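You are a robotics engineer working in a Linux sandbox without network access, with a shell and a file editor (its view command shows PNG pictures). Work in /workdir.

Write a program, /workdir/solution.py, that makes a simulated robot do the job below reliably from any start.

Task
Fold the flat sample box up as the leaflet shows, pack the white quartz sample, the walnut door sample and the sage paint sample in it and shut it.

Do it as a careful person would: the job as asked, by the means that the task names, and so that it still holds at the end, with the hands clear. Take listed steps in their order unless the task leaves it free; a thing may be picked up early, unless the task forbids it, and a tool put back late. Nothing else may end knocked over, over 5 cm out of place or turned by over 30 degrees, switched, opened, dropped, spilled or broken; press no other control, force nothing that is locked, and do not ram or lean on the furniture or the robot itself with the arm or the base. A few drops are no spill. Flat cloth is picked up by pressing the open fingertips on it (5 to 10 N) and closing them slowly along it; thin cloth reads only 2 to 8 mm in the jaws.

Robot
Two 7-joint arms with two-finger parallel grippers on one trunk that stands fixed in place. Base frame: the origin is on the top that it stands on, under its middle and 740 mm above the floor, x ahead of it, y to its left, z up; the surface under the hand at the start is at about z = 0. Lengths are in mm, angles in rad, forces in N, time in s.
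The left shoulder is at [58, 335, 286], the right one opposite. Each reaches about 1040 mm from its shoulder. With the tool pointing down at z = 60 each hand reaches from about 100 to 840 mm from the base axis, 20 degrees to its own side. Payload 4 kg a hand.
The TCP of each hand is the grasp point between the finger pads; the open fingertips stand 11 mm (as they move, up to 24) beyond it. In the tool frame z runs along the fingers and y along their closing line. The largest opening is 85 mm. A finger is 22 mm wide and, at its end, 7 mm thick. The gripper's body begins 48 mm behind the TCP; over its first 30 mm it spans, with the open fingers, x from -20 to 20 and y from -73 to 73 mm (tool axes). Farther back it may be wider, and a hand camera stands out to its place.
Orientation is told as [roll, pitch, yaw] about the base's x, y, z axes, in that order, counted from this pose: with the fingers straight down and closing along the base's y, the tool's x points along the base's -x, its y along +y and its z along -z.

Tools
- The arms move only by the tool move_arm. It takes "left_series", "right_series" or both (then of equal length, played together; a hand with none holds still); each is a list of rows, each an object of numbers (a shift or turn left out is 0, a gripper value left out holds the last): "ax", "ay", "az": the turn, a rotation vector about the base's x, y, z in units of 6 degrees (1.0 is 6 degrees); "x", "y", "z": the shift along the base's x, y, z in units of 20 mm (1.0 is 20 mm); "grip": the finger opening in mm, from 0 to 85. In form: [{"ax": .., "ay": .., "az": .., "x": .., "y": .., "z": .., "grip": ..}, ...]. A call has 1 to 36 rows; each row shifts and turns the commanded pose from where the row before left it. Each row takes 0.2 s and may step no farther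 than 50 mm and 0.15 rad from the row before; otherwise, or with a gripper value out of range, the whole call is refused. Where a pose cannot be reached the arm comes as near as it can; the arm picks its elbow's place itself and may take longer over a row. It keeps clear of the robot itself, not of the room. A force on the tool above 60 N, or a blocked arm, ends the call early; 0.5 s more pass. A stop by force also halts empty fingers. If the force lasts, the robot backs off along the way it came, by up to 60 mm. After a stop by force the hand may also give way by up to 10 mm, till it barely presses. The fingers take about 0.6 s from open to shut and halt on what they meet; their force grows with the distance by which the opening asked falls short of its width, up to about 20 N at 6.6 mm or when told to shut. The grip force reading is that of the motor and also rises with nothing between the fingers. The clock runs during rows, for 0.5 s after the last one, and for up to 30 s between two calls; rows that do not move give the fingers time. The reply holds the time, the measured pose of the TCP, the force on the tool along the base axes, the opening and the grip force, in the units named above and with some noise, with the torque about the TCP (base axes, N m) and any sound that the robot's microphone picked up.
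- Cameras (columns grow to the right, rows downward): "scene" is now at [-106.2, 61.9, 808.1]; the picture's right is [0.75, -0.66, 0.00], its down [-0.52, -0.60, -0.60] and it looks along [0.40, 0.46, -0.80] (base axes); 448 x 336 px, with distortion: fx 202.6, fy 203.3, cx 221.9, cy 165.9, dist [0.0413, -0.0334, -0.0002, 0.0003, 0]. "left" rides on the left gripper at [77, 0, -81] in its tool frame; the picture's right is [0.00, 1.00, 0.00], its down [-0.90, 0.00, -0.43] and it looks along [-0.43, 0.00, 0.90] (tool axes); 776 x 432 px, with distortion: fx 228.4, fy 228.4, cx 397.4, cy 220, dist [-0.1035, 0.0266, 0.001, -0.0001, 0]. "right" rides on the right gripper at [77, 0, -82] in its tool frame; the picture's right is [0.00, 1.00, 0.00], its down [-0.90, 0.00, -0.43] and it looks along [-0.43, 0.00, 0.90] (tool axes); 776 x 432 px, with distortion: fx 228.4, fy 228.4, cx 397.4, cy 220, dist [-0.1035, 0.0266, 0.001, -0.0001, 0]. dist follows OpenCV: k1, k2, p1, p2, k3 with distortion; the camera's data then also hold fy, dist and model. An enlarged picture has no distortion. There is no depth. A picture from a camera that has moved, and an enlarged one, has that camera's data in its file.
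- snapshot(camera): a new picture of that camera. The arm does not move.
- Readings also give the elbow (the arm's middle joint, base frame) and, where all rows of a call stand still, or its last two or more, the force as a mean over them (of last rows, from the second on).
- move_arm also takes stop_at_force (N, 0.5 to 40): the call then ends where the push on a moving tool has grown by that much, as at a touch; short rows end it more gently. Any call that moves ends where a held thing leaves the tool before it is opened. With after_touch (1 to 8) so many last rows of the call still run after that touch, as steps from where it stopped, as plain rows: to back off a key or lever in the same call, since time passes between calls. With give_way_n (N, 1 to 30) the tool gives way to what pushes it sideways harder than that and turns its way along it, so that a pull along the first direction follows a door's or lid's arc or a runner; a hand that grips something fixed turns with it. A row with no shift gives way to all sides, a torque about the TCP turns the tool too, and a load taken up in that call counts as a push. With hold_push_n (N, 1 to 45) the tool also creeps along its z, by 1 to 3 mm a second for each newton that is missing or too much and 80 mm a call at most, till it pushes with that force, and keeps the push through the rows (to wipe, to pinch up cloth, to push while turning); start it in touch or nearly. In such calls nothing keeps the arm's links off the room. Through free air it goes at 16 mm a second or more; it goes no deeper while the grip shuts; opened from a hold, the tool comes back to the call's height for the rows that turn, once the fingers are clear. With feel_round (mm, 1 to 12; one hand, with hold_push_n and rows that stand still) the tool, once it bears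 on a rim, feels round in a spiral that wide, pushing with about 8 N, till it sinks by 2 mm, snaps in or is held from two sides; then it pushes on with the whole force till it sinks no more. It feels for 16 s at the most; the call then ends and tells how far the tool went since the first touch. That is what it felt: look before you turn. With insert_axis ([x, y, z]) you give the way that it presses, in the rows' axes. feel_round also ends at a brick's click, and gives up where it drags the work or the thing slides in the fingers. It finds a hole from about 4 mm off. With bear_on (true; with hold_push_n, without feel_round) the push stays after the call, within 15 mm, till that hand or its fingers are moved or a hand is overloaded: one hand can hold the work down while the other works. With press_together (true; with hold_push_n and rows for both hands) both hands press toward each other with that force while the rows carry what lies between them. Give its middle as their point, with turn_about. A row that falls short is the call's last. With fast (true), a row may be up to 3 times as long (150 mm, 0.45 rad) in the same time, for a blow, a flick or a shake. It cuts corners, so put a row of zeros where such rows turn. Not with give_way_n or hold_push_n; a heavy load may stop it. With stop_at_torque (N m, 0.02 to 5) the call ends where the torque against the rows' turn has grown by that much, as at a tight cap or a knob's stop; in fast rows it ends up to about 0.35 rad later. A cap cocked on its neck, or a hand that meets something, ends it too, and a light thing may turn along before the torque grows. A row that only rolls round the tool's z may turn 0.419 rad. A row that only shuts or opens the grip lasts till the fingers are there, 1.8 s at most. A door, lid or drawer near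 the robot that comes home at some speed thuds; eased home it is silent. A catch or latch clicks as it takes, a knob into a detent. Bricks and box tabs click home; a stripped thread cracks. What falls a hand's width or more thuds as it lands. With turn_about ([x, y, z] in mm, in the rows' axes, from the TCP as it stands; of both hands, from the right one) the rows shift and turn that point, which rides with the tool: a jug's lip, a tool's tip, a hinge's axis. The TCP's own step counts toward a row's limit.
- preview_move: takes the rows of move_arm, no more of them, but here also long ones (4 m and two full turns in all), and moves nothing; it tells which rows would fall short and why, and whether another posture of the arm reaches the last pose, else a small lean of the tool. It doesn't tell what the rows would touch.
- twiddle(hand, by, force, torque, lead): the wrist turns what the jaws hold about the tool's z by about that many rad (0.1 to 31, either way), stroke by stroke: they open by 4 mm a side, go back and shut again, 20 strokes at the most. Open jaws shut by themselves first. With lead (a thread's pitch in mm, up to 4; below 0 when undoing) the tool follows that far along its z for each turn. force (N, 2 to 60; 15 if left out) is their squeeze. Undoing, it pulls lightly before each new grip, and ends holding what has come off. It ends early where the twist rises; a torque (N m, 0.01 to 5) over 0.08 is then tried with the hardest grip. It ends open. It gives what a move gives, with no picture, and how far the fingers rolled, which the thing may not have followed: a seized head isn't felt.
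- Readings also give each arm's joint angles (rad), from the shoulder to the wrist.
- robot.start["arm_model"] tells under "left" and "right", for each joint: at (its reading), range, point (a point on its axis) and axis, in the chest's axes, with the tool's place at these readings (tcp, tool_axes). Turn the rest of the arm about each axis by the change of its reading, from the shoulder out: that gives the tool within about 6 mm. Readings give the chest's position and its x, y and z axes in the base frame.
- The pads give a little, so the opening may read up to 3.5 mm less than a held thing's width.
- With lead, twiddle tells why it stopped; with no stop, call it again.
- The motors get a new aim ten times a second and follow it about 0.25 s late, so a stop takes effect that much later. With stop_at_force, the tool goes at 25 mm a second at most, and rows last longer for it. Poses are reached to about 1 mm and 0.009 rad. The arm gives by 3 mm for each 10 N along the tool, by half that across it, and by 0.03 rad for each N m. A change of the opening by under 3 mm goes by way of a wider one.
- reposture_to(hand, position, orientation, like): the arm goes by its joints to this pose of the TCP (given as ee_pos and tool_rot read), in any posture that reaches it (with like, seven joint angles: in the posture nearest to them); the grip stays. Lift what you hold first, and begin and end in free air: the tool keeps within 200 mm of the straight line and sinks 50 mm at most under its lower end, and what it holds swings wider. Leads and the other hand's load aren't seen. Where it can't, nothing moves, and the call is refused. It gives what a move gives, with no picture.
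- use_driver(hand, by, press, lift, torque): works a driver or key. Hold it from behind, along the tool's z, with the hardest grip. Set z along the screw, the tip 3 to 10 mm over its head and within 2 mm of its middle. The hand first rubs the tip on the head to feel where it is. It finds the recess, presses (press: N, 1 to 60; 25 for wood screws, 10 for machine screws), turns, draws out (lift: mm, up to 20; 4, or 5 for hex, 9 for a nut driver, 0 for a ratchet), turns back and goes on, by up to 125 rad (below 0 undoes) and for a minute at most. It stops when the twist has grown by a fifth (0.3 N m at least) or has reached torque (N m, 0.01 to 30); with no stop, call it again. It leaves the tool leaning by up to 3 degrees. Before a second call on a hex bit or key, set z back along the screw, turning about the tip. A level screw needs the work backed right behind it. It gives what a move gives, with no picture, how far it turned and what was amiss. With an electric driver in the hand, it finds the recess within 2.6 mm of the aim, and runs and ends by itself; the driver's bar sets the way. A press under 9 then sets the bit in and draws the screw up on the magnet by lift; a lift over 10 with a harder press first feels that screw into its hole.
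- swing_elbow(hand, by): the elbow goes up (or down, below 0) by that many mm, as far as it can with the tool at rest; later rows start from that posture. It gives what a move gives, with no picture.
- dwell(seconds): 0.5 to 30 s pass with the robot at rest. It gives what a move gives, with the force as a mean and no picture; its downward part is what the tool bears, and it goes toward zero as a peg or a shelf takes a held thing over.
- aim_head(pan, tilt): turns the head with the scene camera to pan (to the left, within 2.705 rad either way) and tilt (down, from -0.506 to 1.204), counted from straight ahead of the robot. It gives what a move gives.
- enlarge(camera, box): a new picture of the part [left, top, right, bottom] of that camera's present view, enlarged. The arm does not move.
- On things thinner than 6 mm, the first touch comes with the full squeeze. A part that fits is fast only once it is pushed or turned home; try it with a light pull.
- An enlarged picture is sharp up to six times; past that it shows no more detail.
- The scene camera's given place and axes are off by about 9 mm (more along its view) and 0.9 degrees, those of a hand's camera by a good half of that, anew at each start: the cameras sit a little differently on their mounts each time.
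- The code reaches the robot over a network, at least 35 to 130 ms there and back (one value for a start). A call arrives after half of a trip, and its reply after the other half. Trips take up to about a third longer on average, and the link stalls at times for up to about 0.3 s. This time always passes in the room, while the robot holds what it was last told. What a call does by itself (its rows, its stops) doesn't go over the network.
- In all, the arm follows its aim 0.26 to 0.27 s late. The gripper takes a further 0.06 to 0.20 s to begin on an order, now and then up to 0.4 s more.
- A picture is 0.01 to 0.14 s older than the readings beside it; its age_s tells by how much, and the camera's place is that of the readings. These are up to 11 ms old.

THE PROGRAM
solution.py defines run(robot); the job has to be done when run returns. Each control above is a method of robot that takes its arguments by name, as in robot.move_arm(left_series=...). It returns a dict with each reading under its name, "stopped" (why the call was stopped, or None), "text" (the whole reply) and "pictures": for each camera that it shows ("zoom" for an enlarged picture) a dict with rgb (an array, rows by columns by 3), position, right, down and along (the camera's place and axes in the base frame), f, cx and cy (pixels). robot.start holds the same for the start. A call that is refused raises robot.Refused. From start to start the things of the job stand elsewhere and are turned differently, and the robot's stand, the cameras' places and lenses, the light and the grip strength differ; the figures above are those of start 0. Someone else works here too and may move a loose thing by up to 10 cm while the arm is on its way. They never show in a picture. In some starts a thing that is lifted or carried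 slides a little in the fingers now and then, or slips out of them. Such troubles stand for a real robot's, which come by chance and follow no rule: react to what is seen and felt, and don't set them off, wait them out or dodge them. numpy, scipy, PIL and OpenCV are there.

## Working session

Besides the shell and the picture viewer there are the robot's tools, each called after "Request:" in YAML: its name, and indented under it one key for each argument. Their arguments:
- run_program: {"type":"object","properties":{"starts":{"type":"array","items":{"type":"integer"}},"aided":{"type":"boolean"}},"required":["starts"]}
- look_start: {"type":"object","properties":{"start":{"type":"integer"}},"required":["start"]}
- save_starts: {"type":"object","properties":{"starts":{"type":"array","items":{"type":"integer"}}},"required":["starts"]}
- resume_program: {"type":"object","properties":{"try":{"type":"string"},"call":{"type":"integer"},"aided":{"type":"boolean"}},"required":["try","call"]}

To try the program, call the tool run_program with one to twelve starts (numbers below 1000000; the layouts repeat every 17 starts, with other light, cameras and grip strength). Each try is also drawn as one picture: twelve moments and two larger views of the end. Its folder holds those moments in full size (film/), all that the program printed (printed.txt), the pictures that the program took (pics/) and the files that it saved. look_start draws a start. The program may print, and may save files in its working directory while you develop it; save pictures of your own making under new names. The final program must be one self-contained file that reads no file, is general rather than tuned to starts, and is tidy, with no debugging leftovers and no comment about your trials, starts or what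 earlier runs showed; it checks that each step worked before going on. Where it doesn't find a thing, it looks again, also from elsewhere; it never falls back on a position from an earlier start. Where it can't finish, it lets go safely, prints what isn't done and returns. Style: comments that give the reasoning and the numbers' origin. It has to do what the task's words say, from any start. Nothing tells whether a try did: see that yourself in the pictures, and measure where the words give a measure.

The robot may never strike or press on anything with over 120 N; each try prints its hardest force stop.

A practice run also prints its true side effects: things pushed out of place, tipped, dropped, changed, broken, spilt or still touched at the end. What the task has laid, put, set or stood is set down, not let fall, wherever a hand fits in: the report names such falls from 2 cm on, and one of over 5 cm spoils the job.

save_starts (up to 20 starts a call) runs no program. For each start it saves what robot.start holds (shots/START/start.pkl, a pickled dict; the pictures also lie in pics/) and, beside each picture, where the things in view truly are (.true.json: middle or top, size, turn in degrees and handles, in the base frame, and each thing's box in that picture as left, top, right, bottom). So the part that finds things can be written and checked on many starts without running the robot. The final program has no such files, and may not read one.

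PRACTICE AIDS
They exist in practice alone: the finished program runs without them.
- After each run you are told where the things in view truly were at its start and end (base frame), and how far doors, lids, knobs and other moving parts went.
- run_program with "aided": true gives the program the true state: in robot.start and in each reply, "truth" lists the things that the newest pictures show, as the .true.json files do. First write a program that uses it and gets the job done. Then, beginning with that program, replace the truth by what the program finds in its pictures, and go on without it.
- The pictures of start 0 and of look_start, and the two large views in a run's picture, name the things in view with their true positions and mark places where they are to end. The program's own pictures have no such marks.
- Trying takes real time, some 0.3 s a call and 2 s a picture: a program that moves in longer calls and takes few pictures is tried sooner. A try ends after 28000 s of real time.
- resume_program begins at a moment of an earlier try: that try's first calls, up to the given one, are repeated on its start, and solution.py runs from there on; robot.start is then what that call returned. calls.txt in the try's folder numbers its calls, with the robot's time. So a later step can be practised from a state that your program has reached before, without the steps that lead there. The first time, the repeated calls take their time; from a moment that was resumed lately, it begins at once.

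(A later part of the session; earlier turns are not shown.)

```bash
cd /workdir; cat dev/src/40_plan.py
```

```text
# --------------------------------------------------------------------------- planning

SWIVELS = (0.0, -0.45, 0.45)  # elbow places that are tried, in rad from its highest
MARGIN = 8.0  # least room (mm) between the spheres and the furniture
JOINT_MARGIN = 13.0  # least room to a joint's limit along a stroke, as mm at 150 mm from the joint
ARM_GAP = 14.0  # least room between the two arms
HOLD_FORCE = 40.0  # N with which one hand holds the box down, if its arm can bear that
FAIR_SCORE = 30.0  # below this score of a step, the hands lean far or have little room

# The robot's own fixed parts: the arms' columns, the head's foot, its bracket, pole and head.
ROBOT_BODY = Solids([
    solid((60, 330, 145), (0, 0, 145), rounding=52),
    solid((60, -330, 145), (0, 0, 145), rounding=52),
    solid((0, 0, 30), (0, 0, 30), rounding=50),
    solid((-9, 0, 105), (76, 20, 15), rounding=10),
    solid((-79, 0, 452), (0, 0, 357), turn(EY, -13.1), 34),
    solid((-150, 0, 790), (0, 0, 0), rounding=150)])


def on_places(points, places):
    """Points of the box's frame in the room, for any batch of places."""
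    R, t = placed(places)
    return points @ np.swapaxes(R, -1, -2) + t[..., None, :]


class Room:
    """What stands still: the furniture, the robot's body, and the table's free edges."""

    def __init__(self, furniture, edges):
        self.furniture, self.solids = furniture, furniture + ROBOT_BODY
        self.edges = np.array(edges, float)  # each: outward normal (x, y), distance from the origin

    def on_table(self, points):
        return (self.edges[:, 2] - points[..., :2] @ self.edges[:, :2].T).min(-1)

    def box_gap(self, points, places):
        """Room between the box and all this. Flat card passes under the robot's feet."""
        high = points[points[:, 2] > 6]
        gap = self.furniture.distance(on_places(points, places)).min(-1)
        return np.minimum(gap, ROBOT_BODY.distance(on_places(high, places)).min(-1, initial=1e3))


def densify(P, R, opening, step, angle=0.13):
    """Cuts a path of poses into steps of at most `step` mm and `angle` rad, without the first."""
    opening = np.broadcast_to(np.asarray(opening, float), len(P))
    parts = [[], [], []]
    for k in range(1, len(P)):
        swing = rotvec(R[k] @ R[k - 1].T)
        count = int(np.ceil(max(np.linalg.norm(P[k] - P[k - 1]) / step,
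                                np.linalg.norm(swing) / angle, 1)))
        t = np.arange(1, count + 1) / count
        parts[0].append(P[k - 1] + t[:, None] * (P[k] - P[k - 1]))
        parts[1].append(Rotation.from_rotvec(t[:, None] * swing).as_matrix() @ R[k - 1])
        parts[2].append(opening[k - 1] + t * (opening[k] - opening[k - 1]))
    return [np.concatenate(part) for part in parts]


class Ways:
    """The ways in which a hand could make one stroke: its key poses, in the frame of the work.

    `make(*choice)` gives the poses and openings for each of `choices`, (cost, choice) pairs.
    Ways in which the hand would meet the table or `beside` are left out at once.
    """

    def __init__(self, make, choices, beside=Solids(), room=3.0):
        choices, self.beside = list(choices), beside
        P, R, opening = (np.array(a, float) for a in zip(*(make(*c) for _, c in choices)))
        balls = hand_spheres(P, R, opening)
        free = np.minimum(beside.distance(balls), balls[..., 2]) - HAND_RADII
        keep = np.flatnonzero(free[..., FINGER_SPHERES:].min((1, 2)) > room)
        self.P, self.R, self.opening, self.balls = P[keep], R[keep], opening[keep], balls[keep]
        self.tips = self.P + TIP * self.R[..., 2]
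        self.cost = np.array([choices[i][0] for i in keep], float)
        self.choices = [choices[i][1] for i in keep]

    def rate(self, arm, place, room, raised, margin):
        """The ways open to an arm, best first: their numbers, swivels, scores and spheres."""
        R, t = placed(place)
        P, rot = self.P @ R.T + t, R @ self.R
        span = np.linalg.norm(P - arm.hand * rot[..., 2] - arm.shoulder, axis=-1)
        index = np.flatnonzero(((span > 243 + margin) & (span < 722 - margin)).all(1))
        balls = self.balls[index] @ R.T + t
        free = (room.distance(balls) - HAND_RADII).min((1, 2), initial=1e3)
        index, balls, free = (a[free > margin] for a in (index, balls, free))
        found = []
        for swivel in SWIVELS:
            wrist, elbow, spare = arm.elbow(P[index], rot[index], swivel)
            links = arm.link_spheres(wrist, elbow)
            clear = np.minimum((room + raised).distance(links), links[..., 2]) - LINK_RADII
            least = np.minimum(free, np.minimum(clear.min(2), spare).min(1, initial=1e3))
            score = np.minimum(least, 30) - self.cost[index] - 8 * abs(swivel)
            found.append([a[least > margin] for a in (
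                index, np.full(len(index), swivel), score, np.concatenate([balls, links], -2))])
        found = [np.concatenate(a) for a in zip(*found)]
        order = np.argsort(-found[2], kind="stable")
        return [a[order] for a in found]

    def path(self, index, place):
        R, t = placed(place)
        return self.P[index] @ R.T + t, R @ self.R[index], self.opening[index]


class Step:
    """One piece of work: what the working hand does, and where the other may hold the box down."""

    def __init__(self, work, hold, stages, footing, shove=None, workers=HANDS):
        self.work, self.hold, self.workers = work, hold, workers
        self.raised = raised_solids(stages[0])  # standing panels, which the arms have to pass
        self.points = np.vstack([box_points(angles, 40.0) for angles in stages])
        self.footing = footing  # points that have to be over the table
        self.shove = shove  # the force (box's frame) that the work puts on the box, if it matters

    def rate_work(self, arms, worker, place, room, margin):
        return self.work.rate(arms[worker], place, room, self.raised.moved(*placed(place)), margin)

    def spare_hold(self, arm, place, ways, holds):
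        """By how much (N) friction outdoes the shove, for these ways and holds.

        The table and the holding fingers each hold 0.4 of the push; less off the shove's line,
        since the box then turns.
        """
        size = np.linalg.norm(self.shove)
        across = np.cross(UP, self.shove / size)
        offset = np.abs(self.work.tips[ways, 1, None] - self.hold.tips[holds, -1]) @ np.abs(across)
        push = np.minimum(arm.bearable(on_places(self.hold.P[holds, -1], place)), HOLD_FORCE)
        return 0.8 * push / (1 + offset / 110) - size

    def pairs(self, arms, place, room, margin=MARGIN, most=10):
        """Who does what and how, best first: (score, worker, way, swivel, hold, swivel)."""
        raised = self.raised.moved(*placed(place))
        found = []
        for worker in self.workers:
            ways, swivels, scores, balls = self.rate_work(arms, worker, place, room, margin)
            if not len(ways):
                continue
            if self.hold is None:
                found += [(s + 55, worker, w, v, None, None)
                          for w, v, s in zip(ways, swivels, scores)]
                continue
            holds = self.hold.rate(arms[OTHER[worker]], place, room, raised, margin)
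            if not len(holds[0]):
                continue
            # A spread of each hand's ways is compared, to keep the table of gaps small.
            mine, theirs = spread(len(ways), most), spread(len(holds[0]), 6 * most)
            swept = balls[mine].reshape(len(mine), -1, 3)
            gaps = gap_between(swept, np.tile(RADII, balls.shape[1]), holds[3][theirs, -1], RADII)
            total = scores[mine, None] + holds[2][theirs] + 0.5 * np.minimum(gaps, 50)
            fits = gaps > ARM_GAP + margin - MARGIN
            if self.shove is not None:
                spare = self.spare_hold(arms[OTHER[worker]], place, ways[mine], holds[0][theirs])
                total, fits = total - 2 * np.clip(10 - spare, 0, None), fits & (spare > 1)
            for i, j in zip(*np.nonzero(fits)):
                found.append((total[i, j], worker, ways[mine[i]], swivels[mine[i]],
                              holds[0][theirs[j]], holds[1][theirs[j]]))
        return sorted(found, key=lambda pair: -pair[0])

    def score(self, arms, place, room, margin=MARGIN, most=10):
        """How well the step can be done with the box in this place; None if not at all."""
        if (room.box_gap(self.points, place) < margin - 4
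                or room.on_table(on_places(self.footing, place)).min() < margin):
            return None
        pairs = self.pairs(arms, place, room.solids, margin, most)
        return pairs[0][0] if pairs else None


def spread(count, most):
    """At most `most` indices below `count`, thickest near the start."""
    if count <= most:
        return np.arange(count)
    t = np.arange(most)
    return t + ((count - most) * (t / (most - 1)) ** 2).astype(int)


def posture_room(arm, q, opening, around, working=False):
    """Least room (mm) of postures to the table, `around`, the joints' ends and the arm itself."""
    balls = arm.spheres(q, opening)
    height = balls[..., 2].copy()
    if working:
        height[..., :len(HAND_RADII)] = 1e3  # the hand's own height is part of the stroke
    free = np.minimum(around.distance(balls), height) - RADII
    hand, upper = balls[..., :len(HAND_RADII) - 2, None, :], balls[..., None, -len(UPPER_ARM):, :]
    own = np.linalg.norm(hand - upper, axis=-1) - HAND_RADII[:-2, None] - RADII[-len(UPPER_ARM):]
    return np.minimum(np.minimum(free.min(-1), own.min((-1, -2))), arm.joint_room(q))


def arm_solids(arm, q, opening):
    """An arm at rest as an obstacle to the other one."""
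    return Solids(solid(c, (0, 0, 0), rounding=r + ARM_GAP - MARGIN)
                  for c, r in zip(arm.spheres(q, opening), RADII))


def joint_line(a, b, step=0.05):
    return np.linspace(a, b, int(np.abs(b - a).max() / step) + 2)


def find_route(arm, start, goal, room_of, rng):
    """Joint waypoints round everything that room_of sees, or None: two trees grown to meet."""
    ends = room_of(np.array([start, goal])) - 1.5

    def free(a, b):
        # Away from its ends a route keeps twice the usual room, since it is driven fast.
        line = joint_line(a, b)
        gone = np.stack([np.abs(line - q).max(1) for q in (start, goal)], 1)
        return (room_of(line) > np.minimum(ends + 40 * gone, 2 * MARGIN).min(1)).all()

    def raised(q, by):
        _, _, P, R = arm.forward(q)
        P = P + np.linspace(0, by, 8)[:, None] * UP
        return arm.follow(q, P, np.broadcast_to(R, (8, 3, 3)))[0][-1]

    if free(start, goal):
        return [start, goal]
    trees = [[(start, None)], [(goal, None)]]
    for tree in trees:  # straight up is nearly always the way out
        for by in (70, 70, 80, 80):
            higher = raised(tree[-1][0], by)
            if free(tree[-1][0], higher):
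                tree.append((higher, len(tree) - 1))

    def branch(tree, i):
        return [] if i is None else branch(tree, tree[i][1]) + [tree[i][0]]

    def meeting():
        for i, j in sorted(itertools.product(*(range(len(t)) for t in trees)), key=sum):
            yield i, j
        for n in range(900):
            side = n % 2
            aim = start + rng.random() * (goal - start) + rng.normal(0, 0.3 + n / 600, 7)
            near = int(np.argmin([np.abs(q - aim).max() for q, _ in trees[side]]))
            base = trees[side][near][0]
            new = base + (aim - base) * min(1, 0.5 / np.abs(aim - base).max())
            if free(base, new):
                trees[side].append((new, near))
                other = int(np.argmin([np.abs(q - new).max() for q, _ in trees[1 - side]]))
                yield (other, len(trees[1]) - 1) if side else (len(trees[0]) - 1, other)

    for i, j in meeting():
        if free(trees[0][i][0], trees[1][j][0]):
            route = branch(trees[0], i) + branch(trees[1], j)[::-1]
            short = [0]
            while short[-1] < len(route) - 1:
                short.append(next(k for k in range(len(route) - 1, short[-1], -1)
                                  if k == short[-1] + 1 or free(route[short[-1]], route[k])))
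            return [route[k] for k in short]
    return None


class Slides:
    """All the places to which the box can be slid from where it lies, and the easiest ways."""

    CELL, TURN = 20.0, 7.5
    ARM = 3.5  # mm of travel that count as much as a degree of turn
    FLOOR = np.array([(x, y, 0) for x in (-60, 60) for y in (-60, 60)], float)

    def __init__(self, room, arms, angles, place, samples):
        self.room, self.arms, self.samples = room, arms, samples
        self.points = box_points(angles, 36.0)
        self.grips = np.array([crease(wall)[0] for wall in standing_walls(angles)]).reshape(-1, 3)
        count = self.count = np.array([61, 61, round(360 / self.TURN)])
        origin = (30, 30, 0)
        cells = np.stack(np.indices(count), -1) - origin
        self.places = (place + cells * [self.CELL, self.CELL, self.TURN]).reshape(-1, 3)
        self.start = np.ravel_multi_index(origin, count)
        middles = self.places * [1, 1, 0]
        maybe = np.flatnonzero((room.on_table(middles) > 60)
                               & (room.furniture.distance(middles) > FLOOR_Y))
        self.gaps, self.tolls = np.full(len(self.places), -99.0), np.ones(len(self.places))
        for part in np.array_split(maybe, len(maybe) // 4000 + 1):
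            self.gaps[part] = self.gap(self.places[part])
            self.tolls[part] = self.toll(self.places[part], self.gaps[part])
        self.least = min(4.0, self.gaps[self.start] - 1.5)  # it may begin nearly touching something
        number, rows, columns, costs = np.arange(len(self.gaps)).reshape(count), [], [], []
        for move in itertools.product((-1, 0, 1), repeat=3):
            if move > (0, 0, 0):
                inner = (slice(1, -1), slice(1, -1))
                a, b = number[inner].ravel(), np.roll(number, move, (0, 1, 2))[inner].ravel()
                free = np.minimum(self.gaps[a], self.gaps[b]) > self.least
                length = np.linalg.norm(np.multiply(move, [self.CELL, self.CELL, self.TURN * self.ARM]))
                rows.append(a[free])
                columns.append(b[free])
                costs.append(length * (self.tolls[a[free]] + self.tolls[b[free]]) / 2)
        graph = sparse.csr_matrix((np.concatenate(costs), (np.concatenate(rows), np.concatenate(columns))),
                                  shape=(len(self.gaps),) * 2)
        self.costs, self.before = csgraph.dijkstra(graph, False, self.start, True)

    def toll(self, places, gaps):
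        """The cost of a mm of way: more where room is scarce, where a sample lies, and where no
        hand could stand upright over a wall to hold it."""
        grips = on_places(self.grips, places)
        clear = np.min([self.room.solids.distance(grips + z * UP) - 55 for z in (130, 300)], 0)
        spans = np.array([np.linalg.norm((grips - arm.shoulder)[..., :2], axis=-1)
                          for arm in self.arms.values()])
        ease = np.minimum(np.minimum(spans - 260, 690 - spans).max(0), clear).max(-1, initial=-200)
        met = self.samples.distance(on_places(self.points * [1, 1, 0], places)).min(-1) < 22
        return (1 + np.clip(30 - gaps, 0, None) ** 2 / 60 + 40 * (gaps < 4) + 1.5 * met
                + np.clip(-ease / 15, 0, None) ** 2)

    def gap(self, places):
        footing = self.room.on_table(on_places(self.FLOOR, places)).min(-1)
        return np.minimum(self.room.box_gap(self.points, places), footing)

    def line(self, a, b):
        size = np.linalg.norm((b - a) * [1, 1, self.ARM])
        return np.linspace(a, b, int(size / 15) + 2)

    def path(self, index):
        """The way to a place, straightened where that costs no more, and finely cut."""
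        def no_worse(i, j):
            line = self.line(places[i], places[j])
            gaps = self.gap(line)
            return (gaps.min() > min(self.gaps[cells[i:j + 1]].min() - 2, 22)
                    and self.toll(line, gaps).mean() < self.tolls[cells[i:j + 1]].mean() * 1.2 + 0.5)

        cells = [index]
        while cells[0] != self.start:
            cells.insert(0, self.before[cells[0]])
        places = self.places[cells]
        places[:, 2] = np.degrees(np.unwrap(np.radians(places[:, 2])))
        path, i = [places[:1]], 0
        while i < len(cells) - 1:
            j = next(j for j in range(len(cells) - 1, i, -1) if j == i + 1 or no_worse(i, j))
            path.append(self.line(places[i], places[j])[1:])
            i = j
        return np.vstack(path)

    def best_for(self, steps, shunned, rng):
        """Places that suit the first step and as many after it as can be, the best ones first.

        Places are drawn by lot until some dozens suit; from the best of these it climbs on.
        """
        worth = {}

        def rate(index):
            if index not in worth:
                place, scores = self.places[index], []
                for step in steps if allowed[index] else ():
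                    score = step.score(self.arms, place, self.room, 2 * MARGIN, 6)
                    if score is None or scores and score < FAIR_SCORE:
                        break
                    scores.append(score)
                worth[index] = (7 * len(scores) + min(scores) + np.mean(scores) / 2
                                - self.costs[index] / 60 if scores else -np.inf)
            return worth[index]

        def near(place):
            apart = np.abs(self.places - place)
            return (apart[:, :2].max(1) < 50) & (np.abs(wrap(apart[:, 2])) < 20)

        allowed = np.isfinite(self.costs) & (self.gaps > 14)
        for place in shunned:
            allowed &= ~near(place)
        lots = np.flatnonzero(allowed)
        lots = lots[np.argsort(rng.random(len(lots)) * (self.costs[lots] + 600))]
        suited = list(itertools.islice((i for i in lots[:3000] if rate(i) > -np.inf), 70))
        steps_round = np.vstack([np.eye(3, dtype=int), -np.eye(3, dtype=int)])
        for best in sorted(suited, key=rate)[-3:]:
            for stride in (2, 2, 2, 1, 1):
                cells = np.unravel_index(best, self.count) + stride * steps_round
                best = max([best, *np.ravel_multi_index(cells.T, self.count, ("clip", "clip", "wrap"))],
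                           key=rate)
        for index in sorted(worth, key=rate, reverse=True):
            if allowed[index] and rate(index) > -np.inf:
                allowed &= ~near(self.places[index])
                yield index
```

```bash
cd /workdir; cat dev/src/55_view.py; cat dev/mockall.sh; ls dev; wc dev/mock*.py
```

```text
# --------------------------------------------------------------------------- pictures

GRID = 4  # pixels between the rays that tell what hides what


class Prisms:
    """Convex outlines with a thickness: the box's panels, the leaflet's sheet."""

    def __init__(self, outlines, thickness, spacing):
        self.planes = np.tile([0.0, 0, 0, 1], (len(outlines), max(map(len, outlines)) + 2, 1))
        rows = []
        for part, corners in enumerate(outlines):
            self.planes[part, :2] = [(0, 0, 1, thickness), (0, 0, -1, 0)]
            corners = corners * [1, 1, 0]
            for k, (a, b) in enumerate(zip(corners, np.roll(corners, -1, 0))):
                rim = unit(np.cross(b - a, UP))
                rim *= np.sign(rim @ (a - corners.mean(0)))
                self.planes[part, k + 2] = *rim, rim @ a
                count = int(np.linalg.norm(b - a) / spacing)
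                rows += [(part, a + (b - a) * (i + 0.5) / count + (face > 0) * thickness * UP, rim, face * UP)
                         for i in range(count) for face in (-1, 1)]
        # Points along the edges, with the normals of the two faces that meet there.
        self.part, self.point, self.rim, self.face = (np.array(column) for column in zip(*rows))

    def depth(self, frames, origin, rays):
        """How far each ray goes before it meets a prism."""
        normals = self.planes[..., :3] @ np.swapaxes(frames[0], 1, 2)
        ahead = self.planes[..., 3] + np.einsum("npi,ni->np", normals, frames[1] - origin)
        facing = np.einsum("npi,ki->pnk", normals, rays, optimize=True)
        reach = ahead.T[..., None] / np.where(facing == 0, 1e-9, facing)
        enter = np.where(facing < 0, reach, 0).max(0)
        return np.where(enter < np.where(facing >= 0, reach, 1e6).min(0), enter, np.inf).min(0)

    def contours(self, frames, origin):
        """The edges that stand out against something farther off, seen from `origin`.

        For points along them: the prism, the point, the way across the edge to the outside, and
        whether no other prism is behind.
        """
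        R = frames[0][self.part]
        point, rim, face = (np.einsum("kij,kj->ki", R, v) for v in (self.point, self.rim, self.face))
        point += frames[1][self.part]
        ray = unit(point - origin)
        across = np.cross(np.cross(rim, face), ray)
        keep = ((rim * ray).sum(1) * (face * ray).sum(1) < 0) & (np.linalg.norm(across, axis=1) > 0.3)
        across = unit(across * np.sign((across * (rim + face)).sum(1))[:, None])
        part, point, across = self.part[keep], point[keep], across[keep]
        beside = point + 1.2 * across - origin
        behind = self.depth(frames, origin, unit(beside))
        keep = behind > np.linalg.norm(beside, axis=1) + 8
        part, point, across, behind = part[keep], point[keep], across[keep], behind[keep]
        farther = self.depth(frames, origin, unit(point + 5 * across - origin))
        return part, point, across, np.isinf(behind) & np.isinf(farther)


def sphere_depth(centres, radii, origin, rays):
    """How far each ray goes before it meets a sphere, leaving out those round its origin."""
    centres = np.float32(centres - origin)
    squared = (centres ** 2).sum(1) - np.float32(radii) ** 2
    ahead = centres[squared > 200] @ np.float32(rays.T)
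    inside = ahead ** 2 - squared[squared > 200, None]
    return np.where((inside > 0) & (ahead > 0), ahead - np.sqrt(np.abs(inside)), np.inf).min(0, initial=np.inf)


def ramp(values, middle, width):
    return np.clip((values - middle) / width, -1, 1)


class View:
    """One picture, with its camera's place and what is known to stand in its way."""

    def __init__(self, camera, picture, mount, spheres):
        self.camera, self.mount = camera, mount  # the mount's error: a shift and a turn
        self.position = np.array(picture["position"], float)
        self.given = Rotation.from_matrix(np.column_stack(
            [picture[axis] for axis in ("right", "down", "along")])).as_matrix()
        self.focal = np.array([picture["f"], picture.get("fy", picture["f"])], float)
        self.centre = np.array([picture["cx"], picture["cy"]], float)
        self.lens = np.array(picture.get("dist", np.zeros(5)), float)
        self.log = np.log(cv2.GaussianBlur(np.float32(picture["rgb"]), (0, 0), 0.7) + 4)
        self.size = np.array(self.log.shape[1::-1])
        pixels = np.stack(np.meshgrid(*(np.arange(0.0, n, GRID) for n in self.size)), -1)
        self.shape = pixels.shape[:2]
        self.own_rays = self.rays_through(pixels)
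        self.widest = float((self.own_rays[:, 2] ** -2).max() - 1)
        self.robot = sphere_depth(*spheres, self.origin, self.rays)
        self.free = self.bare = self.tones = self.likenesses = None

    @property
    def origin(self):
        return self.position + self.given @ self.mount[:3]

    @property
    def axes(self):
        return self.given @ Rotation.from_rotvec(self.mount[3:]).as_matrix()

    @property
    def rays(self):
        return self.own_rays @ self.axes.T

    def rays_through(self, pixels):
        """The rays through pixels, in the camera's own axes."""
        matrix = np.column_stack([np.vstack([np.diag(self.focal), (0, 0)]), (*self.centre, 1)])
        flat = cv2.undistortPoints(np.float64(pixels).reshape(-1, 1, 2), matrix, self.lens)[:, 0]
        return unit(np.column_stack([flat, np.ones(len(flat))]))

    def ground(self, pixels=None, height=0.0):
        """Where the rays, or those through these pixels, come down to a height."""
        rays = self.rays if pixels is None else self.rays_through(pixels) @ self.axes.T
        return self.origin + rays * ((self.origin[2] - height) / np.maximum(-rays[:, 2:], 1e-3))

    def prepare(self, depth, table, grey):
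        """Notes how far each ray gets, and which end on the table, whose colour is `grey`.

        If `table` is None, the thing to be seen stands out against anything, as against the table.
        """
        depth = np.minimum(depth, self.robot).reshape(self.shape)
        self.free = ndimage.minimum_filter(np.float32(np.minimum(depth, 1e4)), 3)
        self.bare = np.float32(self.free > 0 if table is None
                               else (self.free == 1e4) & table.reshape(self.shape))
        self.tones, self.likenesses = tones(self.log) - np.float32(grey), {}

    def project(self, points):
        """Pixels of points; far outside the picture for those behind the camera."""
        x, y, z = np.moveaxis(np.float32(points - self.origin) @ np.float32(self.axes), -1, 0)
        x, y = x / np.maximum(z, 1), y / np.maximum(z, 1)
        r = np.minimum(x * x + y * y, self.widest)
        k1, k2, p1, p2, k3 = self.lens.tolist()
        radial = 1 + r * (k1 + r * (k2 + r * k3))
        bent = np.stack([x * radial + 2 * p1 * x * y + p2 * (r + 2 * x * x),
                         y * radial + 2 * p2 * x * y + p1 * (r + 2 * y * y)], -1)
        return np.where(((z > 1) & (r < self.widest))[..., None],
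                        bent * np.float32(self.focal) + np.float32(self.centre), np.float32(-99))

    def sample(self, image, points, scale=1):
        """Values of an image at points of the room; zero outside the picture."""
        pixels = self.project(points).reshape(-1, 2) / np.float32(scale)
        padded = np.pad(pixels, ((0, -len(pixels) % 1024 or 1024), (0, 0))).reshape(-1, 1024, 2)
        values = cv2.remap(image, padded, None, cv2.INTER_LINEAR)
        return values.reshape(-1, *image.shape[2:])[:len(pixels)].reshape(points.shape[:-1] + image.shape[2:])

    def free_depth(self, points):
        """How far the sight is free toward each point; nought near the picture's border."""
        pixels = np.round(self.project(points) / GRID).astype(int)
        inside = ((pixels > 0) & (pixels < np.array(self.shape[::-1]) - 1)).all(-1)
        pixels[~inside] = 0
        return np.where(inside, self.free[pixels[..., 1], pixels[..., 0]], 0)

    def sees(self, points):
        return self.free_depth(points) > np.linalg.norm(points - self.origin, axis=-1)

    def contours(self, prisms, frames):
        """Those of the prisms' contours that are in sight; the last tells if the table is behind."""
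        part, point, across, alone = prisms.contours(frames, self.origin)
        keep = self.sees(point + 3 * across) & self.sees(point - 3 * across)
        bare = alone & (self.sample(self.bare, point + 4 * across, GRID) > 0.9)
        return part[keep], point[keep], across[keep], bare[keep]

    def likeness(self, kind):
        """For each pixel, from -1 to 1, whether it has the colour of that kind of thing.

        Against the table's grey, the tones (warmth, redness, lightness) are about: card (0.44, 0, 0),
        paper (0.12, 0, 0.34), quartz (0, 0, 0.45), walnut (0.38, 0.2, -0.2), sage (-0.1, -0.32, -0.2).
        """
        if kind in self.likenesses:
            return self.likenesses[kind]
        warmth, redness, light = np.moveaxis(self.tones, -1, 0)
        tests = {"card": lambda: (ramp(warmth, 0.23, 0.2), ramp(-redness, -0.14, 0.03)),
                 "paper": lambda: (ramp(light + warmth, 0.24, 0.15), ramp(-warmth, -0.3, 0.05)),
                 "table": lambda: (ramp(-np.abs(warmth + 0.03), -0.2, 0.05), ramp(light, -0.58, 0.1),
                                   ramp(-np.abs(redness), -0.15, 0.05)),
                 "white": lambda: (light / 0.22 - np.maximum(warmth - 0.15, 0) / 0.08,),
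                 "walnut": lambda: (ramp(redness, 0.1, 0.06), ramp(warmth, 0.15, 0.1)),
                 "sage": lambda: (ramp(-redness, 0.14, 0.09), ramp(-warmth, -0.2, 0.1))}
        return self.likenesses.setdefault(kind, np.min(tests[kind](), 0))

    def evidence(self, kind):
        """The likeness, but nought where something else is known to be in the way."""
        hidden = cv2.resize(np.float32(self.free < 1e4), None, fx=GRID, fy=GRID)
        return self.likeness(kind) * (hidden[:self.size[1], :self.size[0]] < 0.5)

    def edge_profiles(self, likeness, contours, reach):
        """Across each contour point: offsets (mm), and how much of an edge is there (0 to 1).

        Against the table it is the drop in likeness, elsewhere any step in colour.
        """
        _, point, across, bare = contours
        pixel = np.linalg.norm(point - self.origin, axis=1) / self.focal[0]
        step = np.maximum(0.6 * pixel, 0.45)
        count = int(np.ceil(np.median(reach / step))) + 4 if len(step) else 5
        offsets = step[:, None] * np.arange(-count, count + 1)
        points = point[:, None] + offsets[..., None] * across[:, None]
        kernel = np.array([1, 1.5, 1.2, 0, -1.2, -1.5, -1]) / 3.7
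        drop = ndimage.correlate1d(self.sample(likeness, points), kernel, 1) / 1.3
        change = ndimage.correlate1d(self.sample(self.log, points), kernel, 1)
        strength = np.where(bare[:, None], drop, 1.3 * np.tanh(np.linalg.norm(change, axis=-1) / 0.5))
        return offsets[:, 3:-3], (strength * ndimage.minimum_filter1d(self.sees(points), 7, 1))[:, 3:-3]

    def find_edges(self, likeness, contours, reach):
        """For each contour point the offset (mm) of the best edge nearby, and its strength."""
        offsets, strength = self.edge_profiles(likeness, contours, reach)
        rows, inner = np.arange(len(offsets)), slice(1, -1)
        peaks = (strength[:, inner] >= strength[:, :-2]) & (strength[:, inner] > strength[:, 2:])
        rated = strength[:, inner] * peaks * (1 - 0.4 * (offsets[:, inner] / offsets[:, -1:]) ** 2)
        best = rated.argmax(1) + 1
        before, at, after_ = (strength[rows, best + k] for k in (-1, 0, 1))
        share = 0.5 * (before - after_) / np.minimum(before - 2 * at + after_, -1e-6)
        return (offsets[rows, best] + np.clip(share, -0.5, 0.5) * (offsets[:, 1] - offsets[:, 0]),
                at * peaks[rows, best - 1])


def tones(log):
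    """Warmth, redness and lightness from the logarithms of red, green and blue."""
    return log @ np.float32([[1, 0, -1], [1.2, -2, 0.8], [1 / 3] * 3]).T


def lattice(centre, reach, step):
    """Places round a place: within (x, y, yaw) of it, so far apart."""
    axes = [np.arange(-int(r / s), int(r / s) + 1) * s for r, s in zip(reach, step)]
    return centre + np.stack(np.meshgrid(*axes, indexing="ij"), -1).reshape(-1, 3)


def probe(view, image, points, places):
    """An image's values at points of a thing, for each of the places where it might be."""
    parts = np.array_split(places, len(places) * len(points) // 400000 + 1)
    return np.vstack([view.sample(image, on_places(points, part)) for part in parts])


def best_apart(places, scores, count):
    """The best places, leaving out near neighbours of better ones."""
    scores, found = scores.astype(float), []
    for _ in range(count):
        found.append(places[scores.argmax()])
        apart = places - found[-1]
        scores[np.hypot(np.hypot(*apart[:, :2].T), 3 * wrap(apart[:, 2])) < 45] = -np.inf
    return found


class Thing:
    """Prisms in a place on the table, which can be fitted to pictures."""

    def __init__(self, prisms, kind, own_frames, place, angles):
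        self.prisms, self.kind, self.own_frames = prisms, kind, own_frames
        self.place, self.angles = np.array(place, float), dict(angles)

    def changed(self, place=None, angles=()):
        return Thing(self.prisms, self.kind, self.own_frames,
                     self.place if place is None else place, {**self.angles, **dict(angles)})

    def frames(self):
        R, t = (np.array(a) for a in zip(*self.own_frames(self.angles).values()))
        turned, shift = placed(self.place)
        return turned @ R, t @ turned.T + shift

    def depth(self, view):
        return self.prisms.depth(self.frames(), view.origin, view.rays)

    def sweep(self, views, places, gap, overhead=False):
        """For each place, how much more of the thing's colour is just inside its outline than
        just outside: the sum over some 50 pairs of probes, `gap` mm from it, in each picture."""
        frames, (R, t), total = self.frames(), placed(self.place), np.zeros(len(places))
        for view in views:
            _, point, across, alone = self.prisms.contours(frames, t + 3000 * UP if overhead else view.origin)
            pairs = np.flatnonzero(alone)[::int(alone.sum() / 50) + 1]
            probes = np.vstack([point[pairs] + s * gap * across[pairs] for s in (-1, 1)])
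            if len(pairs):
                values = probe(view, view.evidence(self.kind), (probes - t) @ R, places)
                total += values @ np.repeat([1, -1], len(pairs))
        return total

    def search(self, views, places, overhead=False):
        """Goes to the best of these places, which may be 20 mm and 6 degrees apart."""
        found = []
        for rough in best_apart(places, self.sweep(views, places, 13, overhead), 6):
            near = lattice(rough, (20, 20, 6), (5, 5, 1.5))
            scores = self.changed(rough).sweep(views, near, 6)
            found.append((scores.max(), near[scores.argmax()]))
        score, self.place = max(found, key=lambda pair: pair[0])
        return score

    def agreement(self, views, reach=0.8):
        """For each contour point in sight: its prism, whether the table is behind it, and how
        much of an edge the picture has within `reach` mm of it."""
        frames, found = self.frames(), []
        for view in views:
            contours = view.contours(self.prisms, frames)
            strength = view.edge_profiles(view.likeness(self.kind), contours, reach)[1].max(1)
            found.append((contours[0], contours[3], np.clip(strength, 0, 1)))
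        return [np.concatenate(column) for column in zip(*found)]

    def borne_out(self, views, reach=0.8, skipped=()):
        """The share of its outline against the table that the pictures show in its place."""
        part, bare, strength = self.agreement(views, reach)
        bare &= ~np.isin(part, skipped)
        return (strength[bare] > 0.45).sum() / (bare.sum() + 4)

    def turn_to_fit(self, views, options):
        """Takes that one of a row of hinge settings which the pictures bear out best; tells by how
        many contour points it beats those that are not its near neighbours in the row."""
        scores = []
        for angles in options:
            _, bare, strength = self.changed(angles=angles).agreement(views, 1.8)
            scores.append(np.where(bare, 1.5 * (strength - 0.5), strength - 0.35).sum())
        best = int(np.argmax(scores))
        self.angles.update(options[best])
        return scores[best] - np.max(scores, where=np.abs(np.arange(len(scores)) - best) > 3, initial=-99)

    def fit(self, views, doubts, reaches, cameras=(), skipped=()):
        """Moves the thing, and turns its hinges, till its contours lie on the pictures' edges.

        `doubts` says how far the place (mm) and each hinge (degrees) may be off. The mounts of
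        `cameras` are corrected along with it. Tells how far each of these may then be off.
        """
        hinges = [name for name in doubts if name != "place"]
        spread = np.r_[doubts["place"] * np.array([1, 1, 0.3]), [doubts[name] for name in hinges],
                       np.tile([6, 6, 6, 0.012, 0.012, 0.012], len(cameras))]
        mounts = {view.camera: view.mount for view in views}
        moved = np.concatenate([np.zeros(3 + len(hinges))] + [mounts[camera] for camera in cameras])
        for reach in reaches:
            J, offset, error = (np.concatenate(column) for column in zip(*(
                self.equations(view, reach, hinges, cameras, skipped) for view in views)))
            change = np.zeros(len(spread))
            for _ in range(4):
                # Neighbouring points err together, so each counts for a fifth.
                weight = 0.2 / error ** 2 / (1 + ((offset - J @ change) / np.maximum(error * 2, reach / 3)) ** 4)
                known = J.T @ (J * weight[:, None]) + np.diag(spread ** -2)
                change = np.linalg.solve(known, J.T @ (weight * offset) - moved / spread ** 2)
            moved += change
            self.place = self.place + change[:3]
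            for name, by in zip(hinges, change[3:]):
                self.angles[name] = self.angles.get(name, 0.0) + by
            for camera, by in zip(cameras, change[3 + len(hinges):].reshape(-1, 6)):
                mounts[camera] += by
        left = np.sqrt(np.diag(np.linalg.inv(known)))
        return dict(zip(hinges, left[3:]), place=np.linalg.norm(left[:3] * [1, 1, 2]) / 1.5)

    def equations(self, view, reach, hinges, cameras, skipped):
        """How each contour point moves across its edge with each unknown, how far it should, and
        how well that is known."""
        frames = self.frames()
        contours = view.contours(self.prisms, frames)
        offset, strength = view.find_edges(view.likeness(self.kind), contours, reach)
        keep = (strength > 0.45) & ~np.isin(contours[0], skipped)
        part, point, across, bare = (a[keep] for a in contours)

        def turning(axis, centre):
            return (np.cross(axis, point - centre) * across).sum(1)

        columns = [across[:, 0], across[:, 1], np.radians(turning(UP, self.place * [1, 1, 0]))]
        for name in hinges:
            R, t = (a[PANEL_NUMBER[name]] for a in frames)
            centre, _, axis = crease(name)
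            columns.append(np.radians(turning(R @ axis, R @ centre + t)) * np.isin(part, riding_on(name)))
        for camera in cameras:
            columns += [-(across @ axis) * (camera == view.camera) for axis in view.axes.T]
            columns += [-turning(axis, view.origin) * (camera == view.camera) for axis in view.axes.T]
        pixel = np.linalg.norm(point - view.origin, axis=1) / view.focal[0]
        return np.column_stack(columns), offset[keep], np.hypot(np.where(bare, 0.35, 1.4), 0.35 * pixel)
#!/bin/bash
# usage: mockall.sh starts...
cd /workdir; cp solution.py tmp/mock_solution.py
printf '%s\n' "$@" | xargs -P2 -I{} sh -c 'python3 dev/mock.py {} 2>&1 | tail -4' 
aided.py
base.py
build.sh
data.py
ed.py
exp.py
kin0.py
lib.py
log.sh
mock.py
mockall.sh
mont.py
run1.py
run2.py
run3.py
run4.py
run5.py
src
t_cal.py
t_cal2.py
t_col.py
t_comp.py
t_dbg.py
t_first.py
t_kin.py
t_leaf.py
t_map.py
t_map2.py
t_map3.py
t_mos.py
t_moves.py
t_moves2.py
t_plan.py
t_res.py
t_sam.py
t_sam2.py
t_sam3.py
t_sam4.py
t_trk.py
t_trk0.py
t_trk2.py
t_trk3.py
topview.py
truthroom.py
vis.py
x0.py
x1.py
x2.py
x3.py
x4.py
x5.py
x6.py
x7.py
x8.py
  83  612 5268 dev/mock.py
```

```bash
cd /workdir; cat dev/mock.py; cat dev/data.py; cat dev/lib.py; cat dev/t_trk.py; cat dev/ed.py
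```

```text
"""Kinematic stand-in for the robot: catches code errors and planning dead ends offline."""
import os; os.environ['OMP_NUM_THREADS']=os.environ['OPENBLAS_NUM_THREADS']='1'
import copy, pickle, json, sys, time
os.chdir('/workdir/tmp')
src = open('/workdir/tmp/mock_solution.py').read().replace("open('log.txt'", f"open('mock{sys.argv[1]}.txt'")
G = {'__name__': 'solution'}; exec(compile(src, '/workdir/tmp/mock_solution.py', 'exec'), G); globals().update({k: v for k, v in G.items() if k != '__name__'})
class Mock:
    class Refused(Exception): pass
    def __init__(s, k):
        s.start = pickle.load(open(f'/workdir/shots/{k}/start.pkl', 'rb')); s.T = {}; s.k = k
        for c in ('scene', 'left', 'right'):
            for x in json.load(open(f'/workdir/shots/{k}/pics/000_{c}.true.json'))['things']: s.T[x['name']] = x
        s.start['truth'] = list(s.T.values()); s.start.setdefault('text', '')
        s.arms = {h: Arm(s.start, h) for h in HANDS}; s.q = {h: np.array(s.start[h+'_joint angles']) for h in HANDS}
        s.w = {h: 85. for h in HANDS}; s.F = {h: np.zeros(3) for h in HANDS}; s.t = 0; s.calls = 0
    def set(s, name, a):
        n = 'flat sample box '+name; s.T[n] = {**s.T.get(n, {'name': n}), 'now': a}
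    def reply(s, stopped=None):
        s.calls += 1; r = {'stopped': stopped, 'text': stopped or '', 'time_s': s.t, 'truth': list(s.T.values()), 'pictures': {}}
        for h in HANDS:
            _, _, P, R = s.arms[h].forward(s.q[h])
            r.update({h+'_ee_pos': P, h+'_tool_rot': Rotation.from_matrix(R@TOOL_DOWN).as_euler('xyz'), h+'_joint angles': s.q[h], h+'_ft_force': s.F[h], h+'_grip_width': s.w[h]})
        return r
    def move_arm(s, left_series=None, right_series=None, **o):
        why = None
        for h, rows in (('left', left_series), ('right', right_series)):
            if not rows: continue
            assert len(rows) <= 36
            _, _, P, R = s.arms[h].forward(s.q[h])
            for r in rows:
                d = 20*np.array([r.get(k, 0) for k in 'xyz']); v = np.radians(6)*np.array([r.get('a'+k, 0) for k in 'xyz'])
                assert np.linalg.norm(d) <= 50 and np.linalg.norm(v) <= 0.15 or o.get('fast'), (d, v)
                P = P+d; R = Rotation.from_rotvec(v).as_matrix()@R
                for _ in range(6): s.q[h], e = s.arms[h].step(s.q[h], P, R)
                if e > 0.004 or s.arms[h].joint_room(s.q[h]) < 0: why = 'out of reach (mock)'
                if 'grip' in r: assert 0 <= r['grip'] <= 85; s.w[h] = r['grip'] or s.held
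            s.F[h] = UP*o.get('hold_push_n', 0)
        s.t += 0.2*len(left_series or right_series)+0.6
        return s.reply(why or ('touch' if 'stop_at_force' in o and s.touch else None))
    touch = False; held = 0
    def reposture_to(s, hand, position, orientation, like):
        s.t += 0.8+2.86*np.abs(np.array(like)-s.q[hand]).max(); s.q[hand] = np.array(like); return s.reply()
    def snapshot(s, camera): return s.reply()
    def dwell(s, seconds): s.t += seconds; return s.reply()
def install(m):
    """Lets the mock's world follow what the program means to do."""
    if not hasattr(Job, '_do'): Job._do, Job._slide, Job._carry = Job.do, Job.slide, Job.carry
    out = []
    def do(self, index, *a):
        kind, name = STEPS[index]; state = copy.deepcopy((m.T, m.q, m.w))
        try: Job._do(self, index, *a)
        except Trouble as t:
            out.append(f'!!{kind} {name}: {t}')
            if sum(o.startswith('!!') for o in out) == 1: pickle.dump((index, m.T, m.q, m.w, self.packed, state), open(f'fail{m.k}.pkl', 'wb'))
            raise
        for n, v in after(kind, name, self.seen.angles).items(): m.set(n, v)
        self.hands.reply = m.reply(); self.seen.update(); out.append(f"{kind[:2]}{(self.holder or '-')[0]}{m.t:.0f}")
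    def look(s, hand):
        b = m.T['flat sample box']
        m.T['flat sample box'] = {**b, 'centre': [*s.place[:2], 2], 'yaw': s.place[2] + 90}
        for n, v in s.samples.items(): m.T[n] = {**m.T[n], 'centre': [*v[:2], 10], 'yaw': v[2]}
        s.hands.reply = m.reply(); s.update()
    def slide(self, *a):
        m.held = 3; r = Job._slide(self, *a); m.held = 0; x, y, w = self.seen.place
        out.append(f'[{(x+y)*.707:.0f},{(x-y)*.707:.0f},{wrap(w-45):.0f}]' if self.seen.wall_d < 500 else f'[{x:.0f},{y:.0f},{w:.0f}]'); return r
    def carry(self, name, hand, *a):
        m.held = 47; r = Job._carry(self, name, hand, *a); m.held = 0
        if r: out.append(f'({name[:2]}{hand[0]}{"" if a[-1] else "^"})')
        return r
    Job.do, Job.slide, Job.carry, TrueEyes.look = do, slide, carry, look
    Job.lift_edge = lambda *a: True
    return out
def failed(k, before=False):
    """The job as it stood at its first failure."""
    m = Mock(k); index, m.T, m.q, m.w, packed, state = pickle.load(open(f'fail{k}.pkl', 'rb'))
    if before: m.T, m.q, m.w = state
    m.start.update(m.reply()); out = install(m); job = Job(m); job.packed = packed
    job.trace = lambda *a: print(*a)
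    return m, job, index
if __name__ == '__main__':
    for k in map(int, sys.argv[1:]):
        m = Mock(k); G['TRUTH'].clear(); G['LAST'].clear(); t0 = time.time(); out = install(m)
        G['run'](m); print(k, ' '.join(out), f'calls {m.calls} cpu {time.time()-t0:.0f}', flush=True)

# ---- dev only: real survey, true tracking, everything pickled
import pickle
def packed_reply(r):
    r = dict(r); r['pictures'] = {c: {**p, 'rgb': cv2.imencode('.png', p['rgb'])[1]} for c, p in r.get('pictures', {}).items()}
    return r
COUNT = [0]
def keep(tag, r, **more):
    COUNT[0] += 1; take_truth(r)
    with open('data.pkl', 'ab') as f: pickle.dump(dict(tag=tag, reply=packed_reply(r), truth=dict(TRUTH), **more), f)
class DataEyes(RealEyes):
    step = None
    def view(s, camera, reply=None):
        reply = reply or s.hands.robot.snapshot(camera=camera)
        keep('survey', reply, camera=camera, hands=packed_reply({**s.hands.reply, 'pictures': {}}))
        return RealEyes.view(s, camera, reply)
    def update(s):
        s.box.place = true_place(); s.box.angles = true_angles()
        s.samples = {n: np.array([*t['centre'][:2], t['yaw']]) for n, t in TRUTH.items() if n.endswith(' sample')}
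    def look(s, hand):
        import sys
        why = sys._getframe(1).f_code.co_name
        prior = dict(place=s.place.copy(), angles=dict(s.angles), samples={n: v.copy() for n, v in s.samples.items()})
        for camera in [hand] + (['scene'] if why in ('do', 'run') else []):
            keep(why, s.hands.robot.snapshot(camera=camera), camera=camera, hands=packed_reply({**s.hands.reply, 'pictures': {}}), prior=prior, step=s.step)
        s.update()
        lf = TRUTH['sample box leaflet']
        if np.linalg.norm(np.array(lf['centre'][:2]) - s.leaflet.place[:2]) > 8: log('LEAFLET AT', lf['centre'], lf['yaw'])
Eyes = DataEyes
def setup(job):
    inner0 = job.hands.robot.reposture_to
    def rp(**k):
        try: return inner0(**k)
        except job.hands.robot.Refused as r:
            log('REFUSED', k['hand'], np.round(k['position']), np.round(np.array(k['like'])*100), 'from', np.round(job.hands.joints(k['hand'])*100), np.round(job.hands.joints(OTHER[k['hand']])*100)); raise
    job.hands.robot.reposture_to = rp
    t0 = time.process_time(); job.survey(); e = job.seen
    def err(p, x, d=0, per=360): return np.r_[p[:2]-x['centre'][:2], wrap(p[2]-x['yaw']-d, per)]
    msg = ('SURVEY', f"t={job.hands.reply['time_s']:.0f} cpu={time.process_time()-t0:.0f}", 'leaf', err(e.leaflet.place, TRUTH['sample box leaflet']), 'box', err(e.place, TRUTH['flat sample box'], -90),
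          *[err(e.samples[n], TRUTH[n], 0, 180) if n in e.samples and n in TRUTH else None for n in BERTHS], e.room.edges[:, 2])
    log(*msg); print(*msg); log({c: m * [1, 1, 1, 57, 57, 57] for c, m in e.mounts.items()})
    with open('data.pkl', 'ab') as f: pickle.dump(dict(tag='state', mounts=e.mounts, edges=e.room.edges, leaflet=e.leaflet.place, greys=e.greys), f)
    e.update()
    inner = job.do
    def do(index, *a):
        e.step = index; return inner(index, *a)
    job.do = do
import os; os.environ['OMP_NUM_THREADS']=os.environ['OPENBLAS_NUM_THREADS']='1'
import glob, json, pickle, sys, time
G={}; exec(compile(''.join(open(f).read() for f in sorted(glob.glob('/workdir/dev/src/*.py')))+open('/workdir/dev/truthroom.py').read(),'all.py','exec'),G); globals().update(G)
np.set_printoptions(suppress=True, precision=1, linewidth=200)
SHOTS=sorted(int(k.split('/')[-2]) for k in glob.glob('/workdir/shots/*/'))
def shot(k):
    s=pickle.load(open(f'/workdir/shots/{k}/start.pkl','rb')); T={}
    for f in glob.glob(f'/workdir/shots/{k}/pics/*.true.json'):
        for x in json.load(open(f))['things']: T[x['name']]=x
    return s,T
def sheet(tiles,cols,name='m'):
    h=max(t.shape[0] for t in tiles); w=max(t.shape[1] for t in tiles); W=np.zeros((h*((len(tiles)+cols-1)//cols),w*cols,3),np.uint8)
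    for i,t in enumerate(tiles): W[i//cols*h:i//cols*h+t.shape[0], i%cols*w:i%cols*w+t.shape[1]]=t
    cv2.imwrite(f'/workdir/tmp/{name}.png',W[...,::-1])
def dots(im,view,P,c,s=1,r=0):
    for u,v in view.project(np.array(P,float).reshape(-1,3)): cv2.circle(im,(int(round((u+.5)*s-.5)),int(round((v+.5)*s-.5))),r,c,-1)
def load(run,k):
    out=[]
    with open(f'/workdir/runs/{run}_start{k}/data.pkl','rb') as f:
        while True:
            try: out.append(pickle.load(f))
            except Exception: break
    return out
class Stub: pass
def eyes_for(D):
    s=D[0]['reply']; h=Stub(); h.arms={x:Arm(s,x) for x in HANDS}; h.reply=s; h.robot=Stub(); h.robot.start=s; return Eyes(h)
def view_of(e,d):
    r=dict(d['reply']); r['pictures']={c:{**p,'rgb':cv2.imdecode(p['rgb'],1)} for c,p in r['pictures'].items()}
    e.hands.reply=d['hands']; v=e.view(d['camera'],r); v.rgb=r['pictures'][d['camera']]['rgb']; return v
def tplace(T,name='flat sample box'):
    t=T[name]; return np.array([*t['centre'][:2],t['yaw']-90*(name=='flat sample box')],float)
def tangles(T): return {n:t['now'] for n,t in T.items() if 'now' in t}
def err(a,b,per=360): return np.r_[(a-b)[:2],wrap((a-b)[2],per)]
def overlay(v,thing,s=1,im=None):
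    im=cv2.resize(v.rgb,None,fx=s,fy=s) if im is None else im
    part,point,across,bare=v.contours(thing.prisms,thing.frames())
    dots(im,v,point[bare],(255,0,0),s,1); dots(im,v,point[~bare],(0,0,255),s,1); return im
def surveyed(run,k,D=None):
    D=D or load(run,k); st=[d for d in D if d['tag']=='state'][0]; S=[d for d in D if d['tag']=='survey']; e=eyes_for(S); T=S[-1]['truth']
    for c in CAMERAS: e.mounts[c][:]=st['mounts'][c]
    e.leaflet=Thing(SHEET_PRISM,"paper",lambda _: {0: SHEET_FRAME},st['leaflet'],{}); e.box=Thing(BOX_PRISMS,"card",panel_frames,tplace(T),{})
    e.room=Room(LEAFLET_SOLIDS.moved(*placed(st['leaflet'])),st['edges']); e.greys=dict(st['greys'])
    return e,S,T
from lib import *
SH=lambda n: ''.join(w[0] for w in n.split()) if ' ' in n else n
def go(k,verbose):
    D=load('061',k); e,S,T=surveyed('061',k,D)
    L=[d for d in D if d['tag'] not in ('survey','state') and d['camera']!='scene']
    rows=[]; t0=time.process_time()
    for i,d in enumerate(L):
        T=d['truth']; pr=d['prior']; e.samples=pr['samples']
        rng=np.random.default_rng(i)
        e.box=e.box.changed(pr['place']+rng.normal(0,1,3)*[1,1,.3]); e.box.angles={n:a+rng.normal(0,1)*(abs(a)>3) for n,a in pr['angles'].items()}
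        worked=[]; doubt=6
        if d['tag'] in('do','run') and d['step'] is not None:
            kind,name=STEPS[d['step']]; worked=outcomes(kind,name,e.angles)
            if d['tag']=='do': e.box.angles=after(kind,name,e.angles)
        v=view_of(e,d); ok=e.follow_box([v],worked,doubt); m,db,sh,box=e.debug
        ep=err(box.place,tplace(T)); ta=tangles(T); names=[n for o in worked for n in o[0]]
        ea={SH(n):(round(box.angles.get(n,0)-ta.get(n,0)),round(db[n],1)) if n in names else round(box.angles.get(n,0)-ta.get(n,0)) for n in ta if n in names or abs(box.angles.get(n,0)-ta[n])>4}
        bad=np.abs(ep[:2]).max()>4 or abs(ep[2])>1.5 or any(abs(box.angles.get(n,0)-ta.get(n,0))>5 for n in names)
        rows.append((ok,bad,bool(worked)))
        if verbose(ok,bad,worked): print(k,i,d['step'],d['tag'][:4],'OK ' if ok else '-- ','BAD' if bad else '   ',ep,'s%.1f sh%.2f'%(db['place'],sh),np.round(m),str(ea).replace("'",'').replace('np.float64',''))
    r=np.array(rows); print(k,'n',len(r),'ok',r[:,0].sum(),'ok&bad',(r[:,0]&r[:,1]).sum(),'worked',r[:,2].sum(),'worked ok',(r[:,2]&r[:,0]).sum(),'cpu %.0f'%(time.process_time()-t0))
if __name__=='__main__':
    for k in map(int,sys.argv[2:]): go(k,eval('lambda ok,bad,w: '+sys.argv[1]))
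def edit(p, *pairs):
    p='/workdir/dev/src/'+p if '/' not in p else p
    s=open(p).read()
    for a,b in pairs:
        if isinstance(a,tuple):
            i=s.index(a[0]); j=s.index(a[1],i) if a[1] else len(s); s=s[:i]+b+s[j:]
        else:
            assert a in s,(p,a); s=s.replace(a,b)
    open(p,'w').write(s)
```

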